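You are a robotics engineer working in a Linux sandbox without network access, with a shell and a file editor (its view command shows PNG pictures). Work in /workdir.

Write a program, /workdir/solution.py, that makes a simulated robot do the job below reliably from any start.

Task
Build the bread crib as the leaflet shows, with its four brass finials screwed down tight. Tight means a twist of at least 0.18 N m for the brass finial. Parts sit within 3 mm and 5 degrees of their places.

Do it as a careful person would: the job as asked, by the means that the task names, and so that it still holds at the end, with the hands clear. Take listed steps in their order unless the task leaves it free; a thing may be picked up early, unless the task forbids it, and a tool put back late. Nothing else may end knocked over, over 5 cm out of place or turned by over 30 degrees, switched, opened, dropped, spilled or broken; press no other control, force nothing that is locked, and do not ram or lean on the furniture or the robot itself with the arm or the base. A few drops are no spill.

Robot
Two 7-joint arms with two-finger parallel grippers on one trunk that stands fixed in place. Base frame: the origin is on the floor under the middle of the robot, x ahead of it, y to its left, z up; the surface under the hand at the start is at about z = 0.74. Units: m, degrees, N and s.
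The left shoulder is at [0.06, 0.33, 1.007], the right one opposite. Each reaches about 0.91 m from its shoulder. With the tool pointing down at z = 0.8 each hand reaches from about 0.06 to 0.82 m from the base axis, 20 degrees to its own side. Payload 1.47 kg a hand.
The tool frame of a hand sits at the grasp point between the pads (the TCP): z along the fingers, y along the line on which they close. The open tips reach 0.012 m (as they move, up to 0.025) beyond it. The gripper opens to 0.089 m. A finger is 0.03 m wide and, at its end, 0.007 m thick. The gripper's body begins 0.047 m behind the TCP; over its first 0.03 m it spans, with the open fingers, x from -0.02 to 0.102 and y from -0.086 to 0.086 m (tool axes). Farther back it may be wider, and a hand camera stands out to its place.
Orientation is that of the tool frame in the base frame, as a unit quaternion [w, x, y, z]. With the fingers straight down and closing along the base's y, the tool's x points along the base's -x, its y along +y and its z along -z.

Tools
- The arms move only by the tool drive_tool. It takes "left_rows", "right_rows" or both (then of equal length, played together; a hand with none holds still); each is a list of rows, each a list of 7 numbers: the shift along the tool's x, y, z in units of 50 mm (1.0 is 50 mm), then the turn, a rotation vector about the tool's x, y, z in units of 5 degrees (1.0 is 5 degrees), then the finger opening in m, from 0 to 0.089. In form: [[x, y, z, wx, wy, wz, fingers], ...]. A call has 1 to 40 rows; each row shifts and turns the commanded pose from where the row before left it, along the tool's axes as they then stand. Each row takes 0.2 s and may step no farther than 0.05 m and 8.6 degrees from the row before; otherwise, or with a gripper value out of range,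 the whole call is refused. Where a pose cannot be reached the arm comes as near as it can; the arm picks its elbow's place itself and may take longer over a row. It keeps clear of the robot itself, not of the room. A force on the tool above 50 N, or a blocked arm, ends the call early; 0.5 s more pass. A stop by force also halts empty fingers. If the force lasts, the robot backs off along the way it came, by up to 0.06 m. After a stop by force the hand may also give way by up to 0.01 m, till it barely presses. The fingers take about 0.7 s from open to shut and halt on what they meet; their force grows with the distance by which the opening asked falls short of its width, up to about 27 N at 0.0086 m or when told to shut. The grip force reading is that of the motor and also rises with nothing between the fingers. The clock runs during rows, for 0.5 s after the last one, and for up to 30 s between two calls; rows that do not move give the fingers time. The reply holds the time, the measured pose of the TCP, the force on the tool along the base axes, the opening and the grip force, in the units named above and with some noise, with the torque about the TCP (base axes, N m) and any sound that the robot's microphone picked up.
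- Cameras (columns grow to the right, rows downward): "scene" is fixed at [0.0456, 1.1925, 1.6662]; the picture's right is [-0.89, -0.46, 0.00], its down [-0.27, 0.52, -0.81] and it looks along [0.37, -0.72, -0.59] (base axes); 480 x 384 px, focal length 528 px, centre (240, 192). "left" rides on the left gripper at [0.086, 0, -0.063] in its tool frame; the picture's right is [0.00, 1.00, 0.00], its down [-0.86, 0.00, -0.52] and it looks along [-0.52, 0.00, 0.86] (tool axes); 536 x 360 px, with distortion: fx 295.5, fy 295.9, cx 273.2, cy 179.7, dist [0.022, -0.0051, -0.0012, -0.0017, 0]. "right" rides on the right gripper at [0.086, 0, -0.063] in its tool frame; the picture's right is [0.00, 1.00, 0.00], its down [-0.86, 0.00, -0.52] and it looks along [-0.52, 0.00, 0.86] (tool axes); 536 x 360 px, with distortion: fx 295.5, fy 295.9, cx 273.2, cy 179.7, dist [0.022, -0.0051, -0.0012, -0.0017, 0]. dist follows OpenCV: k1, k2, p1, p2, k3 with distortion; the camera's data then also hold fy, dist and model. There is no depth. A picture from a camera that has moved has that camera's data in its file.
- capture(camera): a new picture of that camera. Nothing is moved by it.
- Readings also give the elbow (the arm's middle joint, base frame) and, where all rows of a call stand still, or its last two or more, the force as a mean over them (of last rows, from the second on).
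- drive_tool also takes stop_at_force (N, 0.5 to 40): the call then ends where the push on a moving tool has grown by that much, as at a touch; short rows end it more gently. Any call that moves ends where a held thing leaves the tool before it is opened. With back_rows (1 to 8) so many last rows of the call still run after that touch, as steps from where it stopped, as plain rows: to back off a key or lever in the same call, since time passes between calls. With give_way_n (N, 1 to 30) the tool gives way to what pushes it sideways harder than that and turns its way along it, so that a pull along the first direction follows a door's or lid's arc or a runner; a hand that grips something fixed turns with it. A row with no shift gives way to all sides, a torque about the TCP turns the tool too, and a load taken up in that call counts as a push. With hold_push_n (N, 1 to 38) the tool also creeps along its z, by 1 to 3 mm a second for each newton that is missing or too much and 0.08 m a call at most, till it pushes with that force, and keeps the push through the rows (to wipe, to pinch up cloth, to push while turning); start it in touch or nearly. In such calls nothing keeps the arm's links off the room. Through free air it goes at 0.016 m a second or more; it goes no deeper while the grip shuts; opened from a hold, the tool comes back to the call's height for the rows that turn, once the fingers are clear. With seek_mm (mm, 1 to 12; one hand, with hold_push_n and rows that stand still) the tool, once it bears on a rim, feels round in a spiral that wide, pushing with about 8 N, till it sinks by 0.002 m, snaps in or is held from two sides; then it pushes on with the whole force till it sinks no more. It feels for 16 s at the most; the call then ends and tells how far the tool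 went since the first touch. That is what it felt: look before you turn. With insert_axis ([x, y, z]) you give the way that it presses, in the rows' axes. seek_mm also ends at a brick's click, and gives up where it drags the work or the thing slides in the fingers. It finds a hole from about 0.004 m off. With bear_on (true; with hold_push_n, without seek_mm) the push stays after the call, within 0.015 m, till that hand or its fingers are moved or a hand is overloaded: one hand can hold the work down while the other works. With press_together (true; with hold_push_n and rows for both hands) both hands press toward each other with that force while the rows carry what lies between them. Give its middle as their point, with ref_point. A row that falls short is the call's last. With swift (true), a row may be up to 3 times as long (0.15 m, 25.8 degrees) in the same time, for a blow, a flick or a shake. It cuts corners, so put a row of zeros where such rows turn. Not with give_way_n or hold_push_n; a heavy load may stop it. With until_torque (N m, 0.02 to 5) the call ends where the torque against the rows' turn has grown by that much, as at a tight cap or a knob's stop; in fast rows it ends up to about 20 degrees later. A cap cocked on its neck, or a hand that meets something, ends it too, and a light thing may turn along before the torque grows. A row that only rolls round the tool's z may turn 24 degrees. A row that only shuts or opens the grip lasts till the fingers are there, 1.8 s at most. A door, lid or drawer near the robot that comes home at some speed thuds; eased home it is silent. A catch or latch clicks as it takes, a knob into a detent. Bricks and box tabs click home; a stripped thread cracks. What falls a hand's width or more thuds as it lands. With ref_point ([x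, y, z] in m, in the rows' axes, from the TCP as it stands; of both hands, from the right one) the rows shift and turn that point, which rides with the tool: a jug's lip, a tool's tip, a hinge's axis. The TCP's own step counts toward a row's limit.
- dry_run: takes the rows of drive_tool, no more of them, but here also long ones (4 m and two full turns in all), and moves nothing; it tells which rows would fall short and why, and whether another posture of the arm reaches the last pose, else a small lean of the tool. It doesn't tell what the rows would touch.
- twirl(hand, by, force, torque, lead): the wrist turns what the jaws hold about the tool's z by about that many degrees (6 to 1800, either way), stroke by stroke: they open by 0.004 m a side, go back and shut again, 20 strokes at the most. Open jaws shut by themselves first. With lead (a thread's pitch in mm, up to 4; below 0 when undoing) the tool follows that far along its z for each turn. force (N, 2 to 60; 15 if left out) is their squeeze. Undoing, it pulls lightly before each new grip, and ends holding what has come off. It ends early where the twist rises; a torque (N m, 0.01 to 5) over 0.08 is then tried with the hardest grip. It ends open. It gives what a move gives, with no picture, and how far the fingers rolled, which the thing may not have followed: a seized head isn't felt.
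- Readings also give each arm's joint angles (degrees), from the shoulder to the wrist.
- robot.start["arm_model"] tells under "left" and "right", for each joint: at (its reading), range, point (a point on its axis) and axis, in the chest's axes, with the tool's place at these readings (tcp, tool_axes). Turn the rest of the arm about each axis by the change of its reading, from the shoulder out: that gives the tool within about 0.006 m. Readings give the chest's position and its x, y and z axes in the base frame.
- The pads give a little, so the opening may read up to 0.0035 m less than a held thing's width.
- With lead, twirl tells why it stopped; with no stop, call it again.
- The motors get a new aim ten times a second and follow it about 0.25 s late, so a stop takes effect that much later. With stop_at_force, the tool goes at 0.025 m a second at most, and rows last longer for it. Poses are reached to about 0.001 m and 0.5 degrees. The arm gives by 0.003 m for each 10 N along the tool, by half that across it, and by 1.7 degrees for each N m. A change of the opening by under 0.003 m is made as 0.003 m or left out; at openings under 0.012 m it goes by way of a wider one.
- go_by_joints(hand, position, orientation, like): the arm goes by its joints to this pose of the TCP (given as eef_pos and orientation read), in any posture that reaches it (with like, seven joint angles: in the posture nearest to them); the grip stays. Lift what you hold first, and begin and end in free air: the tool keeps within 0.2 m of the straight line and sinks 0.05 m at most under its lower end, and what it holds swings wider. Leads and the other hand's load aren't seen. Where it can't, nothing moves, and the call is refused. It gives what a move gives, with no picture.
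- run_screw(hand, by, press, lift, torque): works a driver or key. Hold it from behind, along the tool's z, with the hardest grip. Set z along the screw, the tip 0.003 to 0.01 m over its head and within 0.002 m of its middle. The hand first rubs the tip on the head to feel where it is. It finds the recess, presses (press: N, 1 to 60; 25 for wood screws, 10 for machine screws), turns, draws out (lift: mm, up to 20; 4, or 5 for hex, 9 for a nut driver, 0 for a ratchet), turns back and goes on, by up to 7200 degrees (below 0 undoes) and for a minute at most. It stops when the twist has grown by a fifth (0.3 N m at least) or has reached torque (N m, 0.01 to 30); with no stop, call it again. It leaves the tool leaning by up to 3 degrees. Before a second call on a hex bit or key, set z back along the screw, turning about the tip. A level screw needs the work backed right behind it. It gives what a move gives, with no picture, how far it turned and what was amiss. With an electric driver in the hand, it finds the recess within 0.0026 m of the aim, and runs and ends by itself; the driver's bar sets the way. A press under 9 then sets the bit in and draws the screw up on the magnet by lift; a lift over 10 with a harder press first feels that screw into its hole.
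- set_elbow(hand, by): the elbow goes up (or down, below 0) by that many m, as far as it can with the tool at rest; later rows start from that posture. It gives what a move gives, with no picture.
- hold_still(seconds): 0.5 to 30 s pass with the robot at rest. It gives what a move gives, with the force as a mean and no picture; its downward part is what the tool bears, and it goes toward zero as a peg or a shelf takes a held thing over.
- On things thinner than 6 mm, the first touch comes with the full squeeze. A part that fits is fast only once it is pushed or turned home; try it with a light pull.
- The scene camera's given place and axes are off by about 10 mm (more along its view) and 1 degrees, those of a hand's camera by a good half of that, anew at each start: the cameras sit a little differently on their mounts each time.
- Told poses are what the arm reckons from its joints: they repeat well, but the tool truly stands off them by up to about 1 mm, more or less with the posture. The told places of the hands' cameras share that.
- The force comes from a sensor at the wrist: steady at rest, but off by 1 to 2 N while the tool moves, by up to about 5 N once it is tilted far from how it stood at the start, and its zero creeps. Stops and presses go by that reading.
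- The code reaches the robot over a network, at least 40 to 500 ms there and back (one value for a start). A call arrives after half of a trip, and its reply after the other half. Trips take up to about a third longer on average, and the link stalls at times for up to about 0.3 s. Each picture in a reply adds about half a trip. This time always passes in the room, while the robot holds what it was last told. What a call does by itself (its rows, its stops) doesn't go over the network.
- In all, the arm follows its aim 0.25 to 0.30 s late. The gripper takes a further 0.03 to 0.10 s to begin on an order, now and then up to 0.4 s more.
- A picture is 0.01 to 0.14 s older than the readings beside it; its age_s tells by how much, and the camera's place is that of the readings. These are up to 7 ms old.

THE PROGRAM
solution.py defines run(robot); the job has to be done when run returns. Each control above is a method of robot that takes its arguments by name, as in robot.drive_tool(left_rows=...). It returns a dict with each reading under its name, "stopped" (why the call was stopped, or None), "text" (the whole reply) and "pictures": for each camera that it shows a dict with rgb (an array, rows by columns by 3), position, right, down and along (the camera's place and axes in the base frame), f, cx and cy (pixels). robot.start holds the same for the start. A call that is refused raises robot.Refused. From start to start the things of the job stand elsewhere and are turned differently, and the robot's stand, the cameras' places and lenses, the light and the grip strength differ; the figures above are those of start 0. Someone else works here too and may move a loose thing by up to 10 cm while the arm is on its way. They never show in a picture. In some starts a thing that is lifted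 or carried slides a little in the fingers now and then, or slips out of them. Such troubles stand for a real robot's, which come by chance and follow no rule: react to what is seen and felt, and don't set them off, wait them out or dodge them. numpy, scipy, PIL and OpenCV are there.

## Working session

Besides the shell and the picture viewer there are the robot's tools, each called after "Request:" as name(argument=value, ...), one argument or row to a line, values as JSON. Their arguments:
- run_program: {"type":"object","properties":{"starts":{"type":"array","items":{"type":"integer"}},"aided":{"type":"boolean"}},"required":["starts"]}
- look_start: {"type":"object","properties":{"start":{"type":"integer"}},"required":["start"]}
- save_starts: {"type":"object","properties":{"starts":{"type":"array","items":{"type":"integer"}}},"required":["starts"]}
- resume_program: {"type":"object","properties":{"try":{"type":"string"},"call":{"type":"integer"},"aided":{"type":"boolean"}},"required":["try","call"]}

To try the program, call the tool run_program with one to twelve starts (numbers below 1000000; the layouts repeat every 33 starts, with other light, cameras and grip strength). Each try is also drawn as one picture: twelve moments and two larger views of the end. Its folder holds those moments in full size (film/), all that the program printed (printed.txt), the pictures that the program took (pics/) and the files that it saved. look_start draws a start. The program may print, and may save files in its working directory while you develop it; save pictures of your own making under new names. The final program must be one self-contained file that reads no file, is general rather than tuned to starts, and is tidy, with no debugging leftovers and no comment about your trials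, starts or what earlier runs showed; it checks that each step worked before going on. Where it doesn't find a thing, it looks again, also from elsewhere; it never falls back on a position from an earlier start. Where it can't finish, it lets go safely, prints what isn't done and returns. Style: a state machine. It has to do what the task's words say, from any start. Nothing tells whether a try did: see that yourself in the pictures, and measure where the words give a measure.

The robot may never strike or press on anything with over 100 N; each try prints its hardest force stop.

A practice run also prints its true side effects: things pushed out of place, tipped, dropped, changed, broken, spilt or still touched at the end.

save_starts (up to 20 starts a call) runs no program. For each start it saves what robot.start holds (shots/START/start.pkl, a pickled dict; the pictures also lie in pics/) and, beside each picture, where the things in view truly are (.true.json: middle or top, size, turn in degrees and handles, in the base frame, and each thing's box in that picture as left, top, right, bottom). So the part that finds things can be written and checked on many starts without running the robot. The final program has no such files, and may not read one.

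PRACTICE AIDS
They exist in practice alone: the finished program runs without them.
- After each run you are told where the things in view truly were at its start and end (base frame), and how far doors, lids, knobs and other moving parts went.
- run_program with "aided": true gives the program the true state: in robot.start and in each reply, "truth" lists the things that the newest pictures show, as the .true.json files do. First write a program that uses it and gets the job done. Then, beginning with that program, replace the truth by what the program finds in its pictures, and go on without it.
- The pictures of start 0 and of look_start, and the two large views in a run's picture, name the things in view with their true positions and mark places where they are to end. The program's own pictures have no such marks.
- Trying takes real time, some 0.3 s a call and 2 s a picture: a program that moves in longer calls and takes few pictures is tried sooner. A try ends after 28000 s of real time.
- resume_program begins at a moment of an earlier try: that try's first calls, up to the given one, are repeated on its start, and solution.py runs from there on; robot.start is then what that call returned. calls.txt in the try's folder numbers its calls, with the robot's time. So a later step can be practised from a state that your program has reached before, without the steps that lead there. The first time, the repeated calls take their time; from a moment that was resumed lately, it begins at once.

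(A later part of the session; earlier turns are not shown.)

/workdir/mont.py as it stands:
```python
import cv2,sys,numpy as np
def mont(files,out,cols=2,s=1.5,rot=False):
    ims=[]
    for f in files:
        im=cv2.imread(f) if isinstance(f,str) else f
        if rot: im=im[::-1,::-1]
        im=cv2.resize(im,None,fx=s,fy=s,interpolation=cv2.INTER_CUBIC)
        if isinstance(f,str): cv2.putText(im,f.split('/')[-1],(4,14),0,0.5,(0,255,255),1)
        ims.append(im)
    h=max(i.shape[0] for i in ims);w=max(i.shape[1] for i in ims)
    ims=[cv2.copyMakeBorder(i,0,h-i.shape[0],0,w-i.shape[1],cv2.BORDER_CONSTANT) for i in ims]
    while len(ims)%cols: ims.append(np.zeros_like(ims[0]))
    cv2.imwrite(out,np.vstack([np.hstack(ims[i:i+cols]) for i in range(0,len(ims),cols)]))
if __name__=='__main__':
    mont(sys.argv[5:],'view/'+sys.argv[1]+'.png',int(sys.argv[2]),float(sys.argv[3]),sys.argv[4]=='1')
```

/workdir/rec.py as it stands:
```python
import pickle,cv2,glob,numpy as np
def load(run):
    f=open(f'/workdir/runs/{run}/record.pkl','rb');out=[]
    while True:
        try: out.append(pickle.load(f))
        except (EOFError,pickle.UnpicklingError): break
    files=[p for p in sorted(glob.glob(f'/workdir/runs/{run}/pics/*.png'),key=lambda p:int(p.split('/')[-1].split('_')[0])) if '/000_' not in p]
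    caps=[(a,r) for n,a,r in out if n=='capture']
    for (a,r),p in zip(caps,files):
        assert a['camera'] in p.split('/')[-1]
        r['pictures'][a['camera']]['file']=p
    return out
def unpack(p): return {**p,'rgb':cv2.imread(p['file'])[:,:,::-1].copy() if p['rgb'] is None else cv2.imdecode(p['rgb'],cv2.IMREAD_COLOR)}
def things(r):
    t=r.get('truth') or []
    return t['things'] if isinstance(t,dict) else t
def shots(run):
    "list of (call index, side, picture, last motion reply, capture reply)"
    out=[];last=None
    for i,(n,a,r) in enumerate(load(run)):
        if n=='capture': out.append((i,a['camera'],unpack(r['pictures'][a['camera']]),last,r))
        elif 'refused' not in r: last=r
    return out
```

```bash
cd /workdir && sed -n 1,330p src/p6_job.py
```

```text
# ---------------------------------------------------------------- the job

STATIONS = [(0.42, 20), (0.66, 14), (0.72, -8), (0.74, -30), (0.52, -38), (0.42, -10)]   # radius, azimuth outward
ROUND_VIEWS = [(-140, 0), (-70, 12), (0, 35), (70, 12), (140, 0)]                        # twist, lean outward
GRIPPED = (0.003, 0.0005, 0.0002, 0.3, 1.0, 0.3)    # how far a part may sit off in the fingers: as it is taken,
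CARRIED = (0.0003, 0.0005, 0.004, 0.3, 1.0, 0.3)    # after it may have slid down,
BLOCKED = (0.003, 0.0007, 0.003, 0.5, 3.0, 0.4)     # and after it has missed its seat
CRIB_PLAY = (0.004, 0.004, 0.0001, 0.02, 0.02, 2.0)
SEAT_PLAY = (0.001, 0.001, 0.006, 3.0, 3.0, 1.0)
SEEN = 0.4                  # the share of its outline that a thing shows where it is
HOVER = 0.010               # how far over its entry a part is held for a last look
ENTERED = {SPINDLE: 0.008, POST: 0.008, LONG_RAIL: 0.004, SHORT_RAIL: 0.004, FINIAL: 0.008}    # height over the seat
FINIAL_GRIP = shift(z=FINIAL.grip + PAD) @ FINGERS_DOWN
PRESS = 14.0                # N on a rail
TWIST = 0.19                # N m that a finial must take
MAX_SETBACKS = 16
MAX_PICKS = 90


class Job:
    """The state machine. Each state is a method that returns the next state, or raises a Setback."""

    def __init__(self, robot):
        self.robot = robot
        self.arms = [Arm(robot, side) for side in ("left", "right")]
        self.arm = self.arms[0]                 # the arm at work; the other one is parked
        self.table = Thing(None, np.eye(4))
        self.seats = crib_seats()
        self.crib = None
        self.fixtures = {}                      # the leaflet and the rack, by kind
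        self.loose = []
        self.part = self.move = self.seat = None
        self.goals = []                         # the (host, seat) that the part at work may go to
        self.surveyed = False                   # whether things are known to be where they were seen
        self.setbacks = self.picks = self.misses = 0

    def run(self):
        state = self.begin
        while state:
            try:
                state = state()
            except (Setback, self.robot.Refused, ValueError) as setback:
                print(f"{state.__name__}: {setback}")
                self.setbacks += 1
                state = self.recover if self.setbacks <= MAX_SETBACKS + 3 else None
        self.report()

    # ------------------------------------------------------------ helpers

    def things(self, but=None):
        return [thing for thing in [self.crib, *self.fixtures.values(), *self.loose] if thing is not but]

    def open_seats(self, kind):
        return [(self.crib, seat) for seat in self.seats if seat.kind is kind and not seat.filled]

    def rack_seats(self):
        """The seats of the rack over which there is nothing."""
        if not (rack := self.fixtures.get(RACK)):
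            return []
        taken = KDTree(skin_of(self.things(but=rack))[:, :2])
        return [(rack, seat) for seat in rack_seats() if taken.query((rack.pose @ seat.pose)[:2, 3])[0] > 0.012]

    def spare_seats(self, kind, rest):
        """Places to put a part by. A spindle stands safer in the rack than on the table."""
        stands = kind is SPINDLE and lean_of(rest) < 1
        spare = [(self.table, Seat(kind, pose, cost=3.0 * stands)) for pose in free_places(kind, rest, self.things())]
        return spare + self.rack_seats() * stands

    def seat_of(self, part):
        """The open seat of the crib that a part is in, if any."""
        for _, seat in self.open_seats(part.kind):
            error = invert(self.crib.pose @ seat.pose) @ part.pose
            lean = min(lean_of(error), 180 - lean_of(error)) if part.kind.two_ended else lean_of(error)
            if norm(error[:2, 3]) < 0.003 and abs(error[2, 3]) < 0.012 and lean < 5:
                return seat
        return None

    def in_crib(self, part):
        return np.all(np.abs(apply(invert(self.crib.pose), part.skin())[:, :2]) < BASE.size[:2] / 2, axis=1).any()

    def park(self):
        self.arm.travel(self.arm.at(0.36, 50 * self.arm.outward, 1.08), exact=False)

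    def take_turn(self, arm):
        if arm is not self.arm:
            self.park()
            self.arm = arm
        return arm

    def look_round(self, point, arm=None):
        """Five close views of a point, by the arm on its side unless one is named."""
        arm = self.take_turn(arm or min(self.arms, key=lambda arm: norm(arm.shoulder - point)))
        return [arm.look_at(point, *way) for way in ROUND_VIEWS]

    def refit(self, thing, views, least=SEEN):
        """Corrects the pose of a thing from fresh views, and makes sure that it is still there."""
        play = CRIB_PLAY if thing is self.crib else ON_TABLE
        if fit(thing, views, self.things(but=thing), play, unseen=1.0) < least:
            raise Setback(f"the {thing.kind.name} is not where it was")

    def measure_hold(self, view, play):
        """Finds how the part sits in the fingers."""
        arm, part = self.arm, view.held[0]
        if not arm.holds(arm.part.width):
            raise Setback(f"the {part.kind.name} is not in the fingers")
        frame = shift(*apply(view.tool, PAD * UP)) @ turn(z=heading(view.tool[:3, 1]) - 90)
        fit(part, [view], self.things(), play, frame=frame, reaches=(16, 8, 4, 3))
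        arm.part.pose = invert(view.tool) @ part.pose

    # ------------------------------------------------------------ finding things

    def begin(self):
        """Parks the left arm, out of the right one's way."""
        self.take_turn(self.arms[1])
        return self.choose

    def survey(self):
        """Looks over the whole table with both hands, after each setback from other places."""
        aside = (0, 6, -6)[self.setbacks % 3]
        views = []
        for arm in sorted(self.arms, key=lambda arm: arm is not self.arm):
            for radius, azimuth in STATIONS:
                self.take_turn(arm).travel(arm.at(radius, azimuth * arm.outward + aside, 1.1, 2 * aside, outward=31),
                                           exact=False)
                views.append(arm.look())
            if not self.crib:
                arm.table_colour = table_colour(views[-len(STATIONS):])
        self.find_crib(views)
        self.find_the_rest(views)
        for kind in (LONG_RAIL, SHORT_RAIL, POST, FINIAL, SPINDLE):
            while self.missing(kind) > 0 and self.search(kind, views):
                pass
        self.surveyed = True
        return self.choose

    def missing(self, kind):
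        return len(self.open_seats(kind)) - sum(part.kind is kind for part in self.loose)

    def find_crib(self, views):
        if self.crib and fit(self.crib, views, [], CRIB_PLAY) > 0.6:
            return
        poses = guesses(BASE, 1, views, [])
        if not poses:
            raise Setback("the base is not in sight")
        crib = Thing(BASE, poses[0], self.seats)
        if self.crib and crib.pose[:2, 0] @ self.crib.pose[:2, 0] < 0:
            crib.pose = crib.pose @ turn(z=180)
        for arm in sorted(self.arms, key=lambda arm: arm is not self.arm):
            views = views + self.look_round(apply(crib.pose, 0.04 * UP), arm)
        if fit(crib, views, [], (0.01, 0.01, 0.0002, 0.5, 0.5, 3), reaches=(24, 24, 16, 16, 10, 10, 6, 6, 3, 3, 3),
               camera_play=(0.005, 0.005, 0.01, 0.7, 0.7, 0.7)) < (SEEN if self.crib else 0.6):
            raise Setback("the base does not fit its pictures")
        self.crib = crib

    def find_the_rest(self, views):
        """Finds the leaflet and the rack, and the parts that are where they were seen before or laid out."""
        expected, self.loose = self.loose, []
        for kind in (LEAFLET, RACK):
            for thing in find(kind, 1, views, self.things(but=self.fixtures.get(kind)), least=0.2):
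                self.fixtures[kind] = thing
        self.confirm(expected, views)
        if self.missing(SPINDLE) > 0:
            self.confirm([Thing(SPINDLE, rack.pose @ seat.pose) for rack, seat in self.rack_seats()], views)
        if not self.picks:
            for kind in (LONG_RAIL, SHORT_RAIL, POST, FINIAL):
                self.loose += find(kind, self.missing(kind), views, self.things())

    def confirm(self, parts, views):
        """Adds those of these parts to the loose ones that the views bear out."""
        known = self.things() + parts
        self.loose += [part for part in parts if fit(part, views, known, ON_TABLE, reaches=(4, 3)) > 0.5]

    def search(self, kind, views):
        """Looks for a missing part in its seats, then closely at what may be it, and last at the crib.
        Returns whether it has found one."""
        for host, seat in self.open_seats(kind):
            part = Thing(kind, host.pose @ seat.pose @ shift(z=0.004))
            if fit(part, views, self.things(), SEAT_PLAY, reaches=(6, 4, 3, 3)) > 0.5 and self.admit(part):
                return True
        points = [middle for middle, _ in itertools.islice(sightings(kind, views, self.things()), 3)]
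        for point in points + [apply(self.crib.pose, 0.03 * UP)]:
            close = self.look_round(point)
            for middle, axis in itertools.islice(sightings(kind, close, self.things()), 2):
                part, share = identify(kind, middle, axis, close, self.things())
                least = 0.7 * SEEN if self.in_crib(part) else SEEN      # wood shows faintly against wood
                if share > least and self.admit(part):
                    return True
        return False

    def admit(self, part):
        """Takes note of a part that has turned up. Returns whether it is a new one."""
        if any(part.overlaps(other) for other in self.loose if other.kind is part.kind):
            return False
        if seat := self.seat_of(part):
            seat.filled = True
        else:
            self.loose.append(part)
        return True

    # ------------------------------------------------------------ choosing

    def choose(self):
        """Settles on the next step, in the leaflet's order. What has fallen into the crib comes out first."""
        self.part = self.move = None
        if self.setbacks > MAX_SETBACKS or self.picks > MAX_PICKS:
            return self.finish
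        if not self.surveyed:
            return self.survey
        self.seat = self.next_seat()
        if not self.seat:
            return self.inspect
        strays = [part for part in self.loose if self.in_crib(part)]
        if not strays and self.seat.kind in (SPINDLE, FINIAL) and self.lack_of_reach(self.farthest_rod()) > 0:
            return self.pull
        if not strays and self.seat.filled:
            return self.regrip if self.seat.kind is FINIAL else self.press
        parts = strays[-1:] or [part for part in self.loose if part.kind is self.seat.kind]
        if not parts:
            self.setbacks += 3
            raise Setback(f"no {self.seat.kind.name} is in sight")
        self.plan_for(parts, direct=parts[0].kind is self.seat.kind and len(strays) < 2)
        if self.move:
            return self.approach
        self.part, self.seat = parts[-1], self.blocker(parts[-1]) if strays else None
        return self.undo if self.seat else self.shove

    def next_seat(self):
        """A rail is pressed home before the next one is laid; a finial that is not yet tight waits for the others."""
        undone = [seat for seat in self.seats if not seat.done]
        return max((seat for seat in undone if seat.kind is undone[0].kind),
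                   key=lambda seat: seat.filled != (seat.kind is FINIAL), default=None)

    def plan_for(self, parts, direct):
        """Plans the next move of one of these parts: to the crib, or to where it is handed over or turned further."""
        kind, things = parts[0].kind, self.things(but=parts[0] if len(parts) == 1 else None)
        onward = self.open_seats(kind)
        self.goals = onward * direct
        cost, self.part, self.move = plan(self.arms, parts, self.goals, things)
        if not self.move and not any(picks(self.arms, part, skin_of(self.things())) for part in parts):
            return
        for number, rest in enumerate(kind.rests):
            if cost < 5.5 + 11 * number:
                return
            spare = self.spare_seats(kind, rest)
            for host, seat in spare:
                seat.cost += 1.5 + plan(self.arms, [Thing(kind, host.pose @ seat.pose)], onward, things)[0]
            spare = [(host, seat) for host, seat in spare if seat.cost < np.inf]
            onward, self.goals = onward + spare, self.goals + spare
            cost, self.part, self.move = plan(self.arms, parts, self.goals, things)

    def blocker(self, stray):
        """The seat whose part has to come out again before the hand can get at a part that lies in the crib."""
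        filled = [seat for seat in self.seats if seat.filled]
        moves = picks(self.arms, stray, skin_of([Thing(BASE, self.crib.pose), *self.things(but=self.crib)]))
        if not moves or picks(self.arms, stray, skin_of(self.things())):
            return None
        if filled[-1].kind not in (SPINDLE, POST):
            return filled[-1]
        skins = {seat: Thing(seat.kind, self.crib.pose @ seat.pose).skin() for seat in filled}
        ways = {move: [seat for seat in filled if clearance(move.tool, move.opening, skins[seat]) < 0.003]
                for move in moves}
        seats = ways[min(moves, key=lambda move: move.cost + 3 * len(ways[move]))]
        return (seats or filled)[-1]

    def undo(self):
        """Has a part that is in the way taken out again, like one that has fallen in. A finial is unscrewed."""
        seat, self.seat.fast = self.seat, False
        if seat.kind is FINIAL:
            return self.regrip
        seat.filled = False
        self.loose.append(Thing(seat.kind, self.crib.pose @ seat.pose))
        return self.choose

    def screwing_pose(self, arm, seat):
        """The pose of the hand on a finial in this seat, at the beginning of a stroke."""
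        tool = self.crib.pose @ seat.pose @ FINIAL_GRIP
        return tool @ turn(z=arm.polar(tool)[3] - STROKE_START)

    def screwing_arm(self, seat):
        return max(self.arms, key=lambda arm: arm.slack(self.screwing_pose(arm, seat)))

    def lack_of_reach(self, seat):
        arm = self.screwing_arm(seat)
        return 0.003 - arm.slack(shift(z=0.03) @ self.screwing_pose(arm, seat))

    def farthest_rod(self):
        """Of the finials' seats that are not done, the one that an upright hand can least reach."""
        return max((seat for seat in self.seats if seat.kind is FINIAL and not seat.done), key=self.lack_of_reach)

    def pull(self):
        """Draws the base nearer by a bare rod, or later by the short rail on it, so that its finial is in reach."""
        seat = self.farthest_rod()
        arm, rod = self.screwing_arm(seat), Thing(ROD, self.crib.pose @ seat.pose @ shift(z=-0.058))
        rails = [Thing(SHORT_RAIL, self.crib.pose @ other.pose) for other in self.seats
                 if other.kind is SHORT_RAIL and other.done]
        handle = min(rails or [rod], key=lambda thing: norm((thing.pose - rod.pose)[:3, 3]))
        self.move = next(iter(picks([arm], handle, skin_of(self.things()))), None)
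        if not self.move:
            raise Setback("the base is out of reach")
        grip = invert(self.crib.pose) @ self.move.tool
        self.take_turn(arm).opening = self.move.opening
        arm.travel(self.move.tool)
        self.refit(self.crib, [arm.look()])
        if arm.lower(self.crib.pose @ grip, (0, 0.005)):
            raise Setback(f"something is in the way at the {handle.kind.name}")
        arm.set_fingers(0)
        way = (arm.shoulder - rod.pose[:3, 3]) * (1, 1, 0)
        way *= min(self.lack_of_reach(seat) + 0.004, 0.015) / norm(way)
        arm.drive([shift(*way * share) @ arm.aim for share in np.linspace(0.1, 1, 10)], stop_at_force=20)
        arm.set_fingers(self.move.opening)
        self.picks += 1
        self.crib.pose = shift(*way / 2) @ self.crib.pose
        views = [arm.look_at(apply(self.crib.pose, 0.04 * UP), twist, 20) for twist in (-30, 30)]
        if fit(self.crib, views, self.things(but=self.crib), (0.01, 0.01, 0.0002, 0.3, 0.3, 6),
               reaches=(24, 16, 10, 6, 3, 3)) < SEEN:
            raise Setback("the base is not where it was drawn")
        return self.choose

    def shove(self):
        """Pushes a part that the hand has no room to take out into the open."""
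        part = self.part
        self.setbacks += 1
        hemmed_in = all(move.cost > 2 for move in picks(self.arms, part, skin_of(self.things())))
        if not (found := hemmed_in and way_out(self.arms, part, skin_of(self.things(but=part)))):
            raise Setback(f"there is no way to bring a {part.kind.name} to its place")
        self.move, way = found
        arm = self.take_turn(self.move.arm)
        arm.opening = 0
        arm.travel(self.move.tool)
        if arm.lower(self.move.tool, (0.008, 0.005), (0, 0.002)) and arm.height_over(self.move.tool) > 0.003:
```

```bash
cd /workdir && sed -n 331,600p src/p6_job.py; cat src/dev.py rp.py hack3.py
```

```text
            raise Setback(f"something is in the way at the {part.kind.name}")
        arm.drive([shift(*way * share) @ arm.aim for share in np.linspace(0.05, 1, 20)], stop_at_force=TOUCH)
        return self.recover

    # ------------------------------------------------------------ bringing a part

    def approach(self):
        """Goes over the part, makes sure of its place, and comes down round it."""
        arm, part, move = self.take_turn(self.move.arm), self.part, self.move
        self.picks += 1
        grip = invert(part.pose) @ move.tool
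        arm.opening = move.opening
        arm.travel(move.tool)
        self.refit(part, [arm.look()], least=0.15)
        tool = part.pose @ grip
        grazes = lowest(tool, move.opening)[0] < TABLE_Z + 0.001        # then the lower finger feels for the table
        if arm.lower(tool, (0.008, 0.005), (-0.004 * grazes, 0.002)) and arm.height_over(tool) > 0.003:
            raise Setback(f"something is in the way at the {part.kind.name}")
        return self.grasp

    def grasp(self):
        """Shuts the fingers, and checks by their width and by a look that they have the part."""
        arm, part = self.arm, self.part
        arm.set_fingers(0)
        held, found = Thing(part.kind, self.move.hold.copy()), invert(arm.pose) @ part.pose
        if not arm.holds(held.width):
            raise Setback(f"the fingers did not close on the {part.kind.name}")
        held.pose[[0, 2], 3] = found[[0, 2], 3]
        self.loose.remove(part)
        arm.part, self.misses = held, 0
        swung = not part.kind.round and angle_between(found, held.pose) > 3
        self.measure_hold(arm.look(), CARRIED if swung else GRIPPED)
        if self.in_crib(part) and arm.held_down(0.03):
            arm.part = None
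            raise Setback(f"the {part.kind.name} is stuck in the crib")
        return self.carry

    def carry(self):
        """Takes the part over the seat that suits the way it is held."""
        arm = self.arm
        self.move = put(arm, arm.part.pose, self.goals, skin_of(self.things()))
        if not self.move:
            raise Setback(f"there is no place for the {arm.part.kind.name} as it is held")
        arm.travel(self.move.tool)
        return self.align if self.surveyed else self.insert

    def align(self):
        """Measures the part and its host, first from high up, then just over the seat."""
        arm, (host, seat) = self.arm, self.move.goal
        place = invert(host.pose) @ self.move.tool @ self.move.hold
        views = []
        for last in (False, True):
            views.append(arm.look())
            self.measure_hold(views[-1], BLOCKED if self.misses else CARRIED)
            if host is not self.table:
                self.refit(host, views)
            self.move.hold = arm.part.pose
            self.move.tool = host.pose @ place @ invert(self.move.hold)
            if not last and arm.lower(self.move.tool, (seat.entry + HOVER, 0.005)) and host is not self.table:
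                raise Setback(f"something is in the way of the {seat.kind.name}")
        return self.insert

    def insert(self):
        """Lowers the part till it bears, and checks that this is in its seat."""
        arm, tool, (host, seat) = self.arm, self.move.tool, self.move.goal
        stages = [(seat.entry - 0.006, 0.0015), (0.008, 0.005)] if seat.entry > 0.03 else []
        arm.lower(tool, (seat.entry + HOVER, 0.005), *stages, (-0.006, 0.0015))
        if host is self.table:
            return self.release
        if arm.height_over(tool) > ENTERED[seat.kind]:
            arm.seek()
            aside = shift(*(arm.aim - tool)[:2, 3])
            host.pose, tool = aside @ host.pose, aside @ tool
            self.move.tool = tool
            arm.lower(tool, (-0.006, 0.0015))
        if arm.height_over(tool) > ENTERED[seat.kind] + 0.002:
            return self.retry
        self.seat = seat
        return self.engage if seat.kind is FINIAL else self.release

    def retry(self):
        """Lifts a part that has missed its seat and brings it afresh, three times in all."""
        self.misses += 1
        if self.misses > 2:
            raise Setback(f"the {self.arm.part.kind.name} does not go into its seat")
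        return self.carry

    def release(self):
        """Lets go, rises, and checks that the part has stayed."""
        arm, (host, seat) = self.arm, self.move.goal
        arm.part = None
        arm.set_fingers(self.move.opening)
        arm.travel(arm.aim)
        if not self.surveyed:
            return self.choose
        view = arm.look()
        self.part = Thing(seat.kind, host.pose @ seat.pose)
        self.loose.append(self.part)
        if host is self.crib:
            self.refit(host, [view])
            self.part.pose = host.pose @ seat.pose
        if seat.kind not in RAILS or host is not self.crib:
            self.refit(self.part, [view], least=0.2)
        if host is self.crib:
            self.loose.remove(self.part)
            seat.filled = True
        return self.choose

    def press(self):
        """Presses a rail home with shut fingers, and checks how high it then lies."""
        seat = self.seat
        place, (length, _, height) = self.crib.pose @ seat.pose, seat.kind.size
        arm = self.take_turn(max(self.arms, key=lambda arm: arm.slack(place @ FINGERS_DOWN) + 0.03 * (arm is self.arm)))
        arm.set_fingers(0)
        for offset in (0, 0.2, -0.2, 0):
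            tool = self.pressing_pose(arm, apply(place, (offset * length, 0, height / 2)))
            arm.travel(tool)
            arm.lower(tool, (0.014, 0.005), (-0.008, 0.002), force=PRESS)
            if arm.height_over(tool) < -0.003:
                break
            if not offset and arm.height_over(tool) < 0.002:
                seat.fast = True
                return self.choose
        seat.filled = False
        raise Setback(f"the {seat.kind.name} does not lie in its seat")

    @staticmethod
    def pressing_pose(arm, point):
        """The most upright pose in which the shut fingertips touch this point."""
        for outward in range(0, 45, 5):
            tool = arm.at(*arm.polar(shift(*point))[:3], outward=outward) @ shift(z=-tip_reach(0))
            tool = shift(*tool[:2, 0] * 0.013 * np.sign(outward), point[2] - lowest(tool, 0)[0]) @ tool
            if arm.reaches(shift(z=0.03) @ tool):
                break
        return tool

    # ------------------------------------------------------------ screwing

    def regrip(self):
        """Comes down again on a finial that is on its rod: one that is not yet tight, or one that is in the way."""
        arm = self.take_turn(self.screwing_arm(self.seat))
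        arm.opening, self.misses = FINIAL.width + 0.012, 0
        arm.travel(self.screwing_pose(arm, self.seat))
        self.refit(self.crib, [arm.look()])
        if arm.lower(self.screwing_pose(arm, self.seat), (0.002, 0.003)):
            raise Setback("something is in the way at the finial")
        return self.unscrew if any(map(self.in_crib, self.loose)) else self.engage

    def stroke(self, **options):
        """Grips the finial and turns it about its rod. Returns whether the twist ended that."""
        arm, seat = self.arm, self.seat
        if arm.opening:
            arm.set_fingers(0)
        if not arm.holds(FINIAL.width):
            seat.filled = False
            raise Setback("the finial is not on its rod")
        rod = self.crib.pose @ seat.pose
        start = invert(rod) @ arm.aim
        return arm.drive([rod @ turn(z=-23.8 * row) @ start for row in range(1, 13)], **options)

    def turn_back(self):
        """Lets go of the finial and turns back for the next stroke, following the finial down."""
        arm, home = self.arm, self.screwing_pose(self.arm, self.seat)
        arm.set_fingers(FINIAL.width + 0.009)
        turned = STROKE_START - arm.polar(arm.aim)[3]
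        height = max(arm.aim[2, 3] - home[2, 3] - turned / 360 * THREAD, 0)
        arm.drive([arm.aim @ turn(z=-turned * share) for share in (1 / 3, 2 / 3, 1)] + [home @ shift(z=-height)])

    def note_off_rod(self):
        self.arm.part, self.seat.filled = Thing(FINIAL, invert(FINIAL_GRIP)), False

    def engage(self):
        """Gives the finial its first turn, and checks by a light pull that its thread has caught."""
        self.arm.part, self.seat.filled = None, True
        self.stroke(until_torque=TWIST)
        if self.arm.held_down(0.002):
            return self.screw
        self.note_off_rod()
        self.goals = self.open_seats(FINIAL)
        return self.retry

    def screw(self):
        """Runs the finial down its rod, till it takes the twist that makes it tight."""
        for _ in range(15):
            self.turn_back()
            if self.stroke(until_torque=TWIST):
                return self.tighten
        self.setbacks += 2
        raise Setback("the finial does not take the twist")

    def tighten(self):
        """Wrings the finial while the pads slip on it, as the wrist springs back a little when the twist stops it."""
        for _ in range(2):
            self.turn_back()
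            self.stroke()
        self.turn_back()
        self.seat.fast = True
        return self.choose

    def unscrew(self):
        """Turns a finial off its rod again, to put it by."""
        for _ in range(6):
            if self.arm.twirl_off():
                self.note_off_rod()
                self.goals = self.spare_seats(FINIAL, FINIAL.rests[0])
                return self.carry
        self.setbacks += 3
        raise Setback("the finial does not come off")

    # ------------------------------------------------------------ setbacks and the end

    def recover(self):
        """Forgets the part at work, puts down what is still held, and has everything looked at afresh."""
        arm, self.surveyed = self.arm, False
        if self.move:
            self.move.arm.failures.append(self.move.tool)
        if self.part in self.loose:
            self.loose.remove(self.part)
        arm.drive([arm.aim])
        if arm.part and arm.width > 0.005:
            kind, as_held = arm.part.kind, arm.pose @ arm.part.pose
            self.goals = []
            for rank, rest in enumerate([*kind.rests[:2], shift(*-as_held[:3, 3]) @ as_held]):
                self.goals += [(self.table, Seat(kind, pose, cost=10.0 * rank))
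                               for pose in free_places(kind, rest, self.things())]
            return self.carry
        arm.part = None
        if not arm.opening:
            arm.set_fingers(min(arm.width + 0.012, OPEN))
        return self.choose

    def inspect(self):
        """Looks at the finished crib from all round. A finial that is not down is seen to again."""
        views = self.look_round(apply(self.crib.pose, 0.08 * UP))
        self.refit(self.crib, views)
        for seat in self.seats[len(SPINDLE_SPOTS) + len(ROD_SPOTS):]:
            seat.filled = False
            part = Thing(seat.kind, self.crib.pose @ seat.pose)
            seat.filled = fit(part, views, self.things(), LEVEL, reaches=(5, 3, 3), unseen=1.0) > 0.2
            seat.fast = seat.filled and norm((part.pose - self.crib.pose @ seat.pose)[:3, 3]) < 0.003
        if (seat := self.next_seat()) and seat.kind is FINIAL:
            self.setbacks += 3
            raise Setback("a finial is not down on the rails")
        return self.finish

    def finish(self):
        self.park()

    def report(self):
        undone = Counter(f"{seat.kind.name} {'not fast' if seat.filled else 'not seen in its place'}"
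                         for seat in self.seats if not seat.done)
        if undone:
            print("Not done:", ", ".join(f"{count} x {what}" for what, count in undone.items()))
        else:
            print("The crib is built and its finials are tight.")


def run(robot):
    Job(robot).run()
# ---- development only: records every call, logs states and fits
import pickle as _pickle, time as _time, traceback as _tb, os as _os
np.set_printoptions(precision=1, suppress=True, linewidth=200)
def _pack(r):
    r = dict(r)
    if r.get("pictures"):
        r["pictures"] = {k: {**p, "rgb": None} for k, p in r["pictures"].items()}
    return r
class _S: log = None; n = 0; t = 0; job = None; hook = None
def _log(*a):
    print(f"[{_S.n} {_S.t:.0f}]", *a, file=_S.log, flush=True)
class _Recorder:
    def __init__(self, robot):
        self.robot, self.start, self.Refused = robot, robot.start, robot.Refused
        self.file = open("record.pkl", "wb") if type(robot).__name__ != "Replay" else None; self.put("start", {}, robot.start)
    def put(self, name, args, reply):
        if self.file: _pickle.dump((name, args, _pack(reply)), self.file); self.file.flush()
    def __getattr__(self, name):
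        def call(**args):
            _S.n += 1
            try: reply = getattr(self.robot, name)(**args)
            except self.Refused as e:
                self.put(name, args, {"refused": str(e)}); raise
            _S.t = reply.get("t", _S.t)
            extra = [l for l in reply["text"].split("\n") if "sound" in l or "heard" in l]
            if extra or name == "twirl" or "seek_mm" in args or (name == "set_elbow" and reply["stopped"]): _log("   ", name, reply["stopped"], extra, {k: v for k, v in reply.items() if not k.startswith(("left", "right", "chest", "stopped", "text", "t", "pictures"))})
            if "until_torque" in args:
                s = "left" if "left_rows" in args else "right"; _log("    stroke", len(args[s + "_rows"]), reply[s + "_force"], reply[s + "_torque"], reply[s + "_eef_pos"][2], (reply["stopped"] or "")[:18])
            self.put(name, args, reply); return reply
        return call
_fit = fit
def fit(thing, views, *a, **k):
    before = thing.pose.copy(); share = _fit(thing, views, *a, **k)
    if a[1] is not ANYHOW and (len(views) < 8 or thing.kind is BASE or k.get("reaches") == (4, 3)):
        f = k.get("frame"); f = shift(*before[:3, 3]) if f is None else f
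        d = invert(f) @ thing.pose @ invert(before) @ f
        _log("    fit", "held" if "frame" in k else "", thing.kind.name, f"{share:.2f}", d[:3, 3] * 1000, rotation_of(d))
    if _S.hook: _S.hook(thing, views, a, k, share, before)
    return share
_identify = identify
def identify(kind, middle, axis, *a):
    part, share = _identify(kind, middle, axis, *a)
    _log("    identify", kind.name, f"{share:.2f}", middle * 1000, "->", part.pose[:3, 3] * 1000, f"lean {lean_of(part.pose):.0f} yaw {heading(part.pose[:3, kind.long_axis]):.0f}")
    return part, share
_lower = Arm.lower
def _l(self, target, *st, **k):
    r = _lower(self, target, *st, **k); e = self.pose @ invert(self.aim)
    _log("    lower", r, f"h {self.height_over(target)*1000:.1f} e", (self.pose - self.aim)[:3, 3] * 1000, rotation_of(e), "F", self.reading("force"), "J", [round(self.reading("joint angles")[i]) for i in (2, 6)])
    return r
Arm.lower = _l
_hd = Arm.held_down
def _h(self, height):
    f0, d = self.reading("force")[2], self.drive
    def drive(*a, **k):
        r = d(*a, **k); _log("    tug", f"idle {self.idle_force} before {f0} now", self.reading("force"), f"z {self.pose[2,3]*1000:.1f}"); return r
    self.drive = drive
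    try: return _hd(self, height)
    finally: del self.drive
Arm.held_down = _h
def _wrap(name):
    f = getattr(Job, name)
    def g(self):
        _S.job = self; a = self.arm; c = _time.process_time()
        if name not in ("choose", "approach", "grasp", "align", "insert"): _log(name, a.side, f"w {a.width:.4f}")
        try: nxt = f(self)
        except Exception as e:
            _log("!!", name, repr(e)); raise
        if name in ("choose", "carry") and self.move and nxt.__name__ in ("approach", "align", "insert"):
            m = self.move; _log("    ->", m.arm.side, (self.part or m.arm.part).kind.name, f"cost {m.cost:.1f} open {m.opening:.3f}", (m.tool[:3, 3] * 1000).round(), m.arm.polar(m.tool)[3:], m.goal and ("crib" if m.goal[0] is self.crib else "SPARE"), f"cpu {_time.process_time()-c:.0f}")
        if name == "survey":
            _log("    ", [(t.kind.name, *(t.pose[:2, 3] * 1000).round().astype(int).tolist(), round(lean_of(t.pose))) for t in self.things()])
        return nxt
    g.__name__ = name; setattr(Job, name, g)
for _n in _STATES: _wrap(_n)
if _NOSCREW:
    def engage(self):
        self.arm.part, self.seat.filled, self.seat.fast = None, True, True
        self.arm.drive([self.arm.aim @ turn(z=40)])
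        self.arm.set_fingers(0.036); return self.choose
    Job.engage = engage
_run = run
def run(robot):
    _S.log = _S.log or open("log.txt", "w")
    t = _time.time()
    try: _run(_Recorder(robot))
    finally: print("real", round(_time.time() - t), "cpu", round(_time.process_time()), "sim", _S.t)
# job with the calibration of a recorded run, and views of any of its pictures
from dv import *
exec(src('p1_geo.py','p2_arm.py','p3_shapes.py','p4_view.py','p5_plan.py','p6_job.py'))
np.set_printoptions(precision=1,suppress=True,linewidth=200)
def job_of(run):
    rec=load(run);r=R();r.start=rec[0][2];job=Job(r);arms={a.side:a for a in job.arms}
    def view(i):
        j=max(k for k in range(i) if rec[k][0]!='capture' and 'refused' not in rec[k][2])
        s=rec[i][1]['camera'];arms[s].reply=rec[j][2];return View(arms[s],unpack(rec[i][2]['pictures'][s]))
    caps=[i for i,c in enumerate(rec) if c[0]=='capture'];vs=[view(i) for i in caps[:22]]
    for k in (0,6): vs[k].arm.table_colour=table_colour(vs[k:k+6])
    rounds=[vs[12:17],vs[17:22]];job.look_round=lambda *a:rounds.pop(0)
    job.find_crib(vs[:12]);job.find_the_rest(vs[:12])
    return job,rec,view,caps
# practice: lets some parts fall on the way
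MAX_SETBACKS = 18
_carry, _drive = Job.carry, Arm.drive
def carry(self):
    if not hasattr(_S, "g"):
        _S.g = np.random.default_rng(int(abs(self.crib.pose[0, 3]) * 1e5)); _S.which = set(_S.g.choice(20, 4, replace=False).tolist())
    n = sum(s.filled for s in self.seats)
    _S.drop = self.surveyed and n in _S.which
    _S.which.discard(n)
    return _carry(self)
Job.carry = carry
def drive(self, poses, **k):
    if getattr(_S, "drop", False) and len(poses) > 8:
        _S.drop = False; i = int(_S.g.integers(4, len(poses) - 2))
        _drive(self, poses[:i]); self.set_fingers(self.width + 0.008)
        _log("DROP", self.part.kind.name, i, len(poses), self.pose[:3, 3] * 1000); self.set_fingers(0)
        raise Setback("let fall")
    return _drive(self, poses, **k)
Arm.drive = drive
def inspect(self): return self.finish
Job.inspect = inspect
```

```bash
cd /workdir && cp -r src bak/src_ctx9 && cat ed.py dv.py && ls runs 2>/dev/null | tail -12; ls | head -80; cat lg2.py tr.py
```

```text
def sub(path, old, new):
    path='/workdir/src/'+path
    s=open(path).read(); assert s.count(old)==1,(path,old[:70],s.count(old)); open(path,'w').write(s.replace(old,new))
def between(path, a, b, new):
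    path='/workdir/src/'+path
    s=open(path).read(); assert s.count(a)==1,(a,s.count(a)); i=s.index(a); j=s.index(b,i+1) if b else len(s); open(path,'w').write(s[:i]+new+s[j:])
# development helpers: views from records
import sys,os
sys.path.insert(0,'/workdir')
from rec import load,unpack,things as truth_of,shots
from mont import mont
def src(*names):
    return '\n\n'.join(open(f'/workdir/src/{n}').read() for n in names)
class R: pass
def setup(G,run):
    "arms, views, truth things of a recorded run"
    np=G['np'];rec=load(run);r=R();r.start=rec[0][2]
    arms={s:G['Arm'](r,s) for s in('left','right')};views=[];T={}
    for n,a,rep in rec:
        for t in truth_of(rep): T.setdefault((t['name'],tuple(round(c,2) for c in t['centre'])),t)
        if n=='capture': views.append(G['View'](arms[a['camera']],unpack(rep['pictures'][a['camera']])))
        elif 'refused' not in rep:
            for arm in arms.values(): arm.reply=rep
    return arms,views,list(T.values())
def truth_things(G,T):
    K={'crib base':'BASE','ash spindle':'SPINDLE','turned post':'POST','long rail':'LONG_RAIL','short rail':'SHORT_RAIL','brass finial':'FINIAL'}
    out=[]
    for t in T:
        if t['name'] not in K: continue
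        c=list(t['centre'])
        if t['name']=='crib base': c[2]=0.752
        th=G['Thing'](G[K[t['name']]],G['shift'](*c)@G['turn'](z=t['yaw']))
        if not any(G['norm'](o.pose[:3,3]-th.pose[:3,3])<0.005 for o in out): out.append(th)
    return out
def draw(G,view,things,others=None,s=1.5,reach=3):
    import cv2,numpy as np
    im=cv2.resize(np.clip(view.rgb[:,:,::-1],0,255).astype(np.uint8),None,fx=s,fy=s,interpolation=cv2.INTER_CUBIC)
    for t in things:
        oth=[o for o in (others or things) if o is not t]
        px=view.outline(t,oth)[2];g=view.edges(t,oth,reach)[2]
        for p,x in zip(px,g):
            cv2.circle(im,tuple(int(v*16) for v in (p+0.5)*s-0.5),16,(0,255,0) if abs(x)<1.3 else (0,0,255),-1,cv2.LINE_AA,4)
    return im
030_start64
030_start65
030_start80
030_start87
031_start73
031_start75
032_start110
032_start78
032_start83
032_start84
032_start92
032_start96
a.txt
an1.py
an2.py
b.txt
ba.py
bak
build.py
cal.pkl
dv.py
e.py
ed.py
fin.py
fin2.py
hack1.py
hack2.py
hack3.py
hack4.py
he_left.npy
lay.py
lg.py
lg2.py
mkw.py
mont.py
pics
rec.py
roll.py
rp.py
runs
sh.py
shots
solution.py
src
start0
t.py
t1.py
t10.py
t11.py
t12.py
t13.py
t14.py
t15.py
t16.py
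t17.py
t18.py
t19.py
t2.py
t20.py
t21.py
t22.py
t23.py
t24.py
t25.py
t3.py
t4.py
t5.py
t6.py
t7.py
t8.py
t9.py
tr.py
view
vis0.py
worlds.pkl
xlib.py
import sys,re
# the story of each setback
for run in sys.argv[1:]:
    print('==',run);out=[]
    for l in open(f'runs/{run}/log.txt'):
        m=re.match(r'\[(\d+) (\d+)\] +(.*)',l.rstrip())
        if not m: continue
        n,t,b=m.groups();b=re.sub(r'\s+',' ',b).replace('[ ','[').replace(' ]',']').replace('. ',' ').replace('.]',']')
        if b.startswith('DROP'): out.append(f'\n{n} '+b)
        elif b.startswith('!!') and 'let fall' not in b: out.append(f'\n{n} '+b.replace('Setback','')[:95])
        elif b.startswith('identify'): out.append(f'|{n} id'+re.sub(r'\[.*\] -> ','',b[8:]))
        elif b.startswith('->') and 'SPARE' in b: out.append(f'|{n} spare '+b.split()[2][:5])
        elif b.startswith('->') and ' None ' in b and float(re.search(r'cost (\S+)',b)[1])>3: out.append(f'|{n} pick '+b.split()[2][:5]+re.search(r'cost( \S+)',b)[1])
        elif b.startswith('drive_tool') and 'seek' not in b and 'sank' in b: out.append('|seek')
        elif b.startswith(('unscrew','pull')): out.append('|'+b.split()[0])
    print(' '.join(out).strip())
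# truth of the things near the hand for a range of calls: tr.py RUN from to [name]
from dv import *
exec(src('p1_geo.py'))
np.set_printoptions(precision=1,suppress=True,linewidth=200)
rec=load(sys.argv[1]);a,b=int(sys.argv[2]),int(sys.argv[3]);name=sys.argv[4] if len(sys.argv)>4 else ''
for i,(n,ar,r) in list(enumerate(rec))[a:b+1]:
    if 'refused' in r: print(i,n,r);continue
    if n=='capture':
        print(i,'cap',ar['camera'],[(t['name'][-6:],*(np.array(t['centre'])*1000).round(1).tolist(),round(t['tilt']),round(t['yaw'])) for t in truth_of(r) if name and name in t['name']])
    else:
        s='left' if 'left_rows' in ar or ar.get('hand')=='left' else 'right';rows=ar.get(s+'_rows',[[0]])
        print(i,n,s,len(rows),rows[0][-1],f"t{r['t']:.1f}",np.array(r[s+'_eef_pos'])*1000,'w',r[s+'_grip_width'],'F',r[s+'_force'],(r['stopped'] or '')[:50])
```

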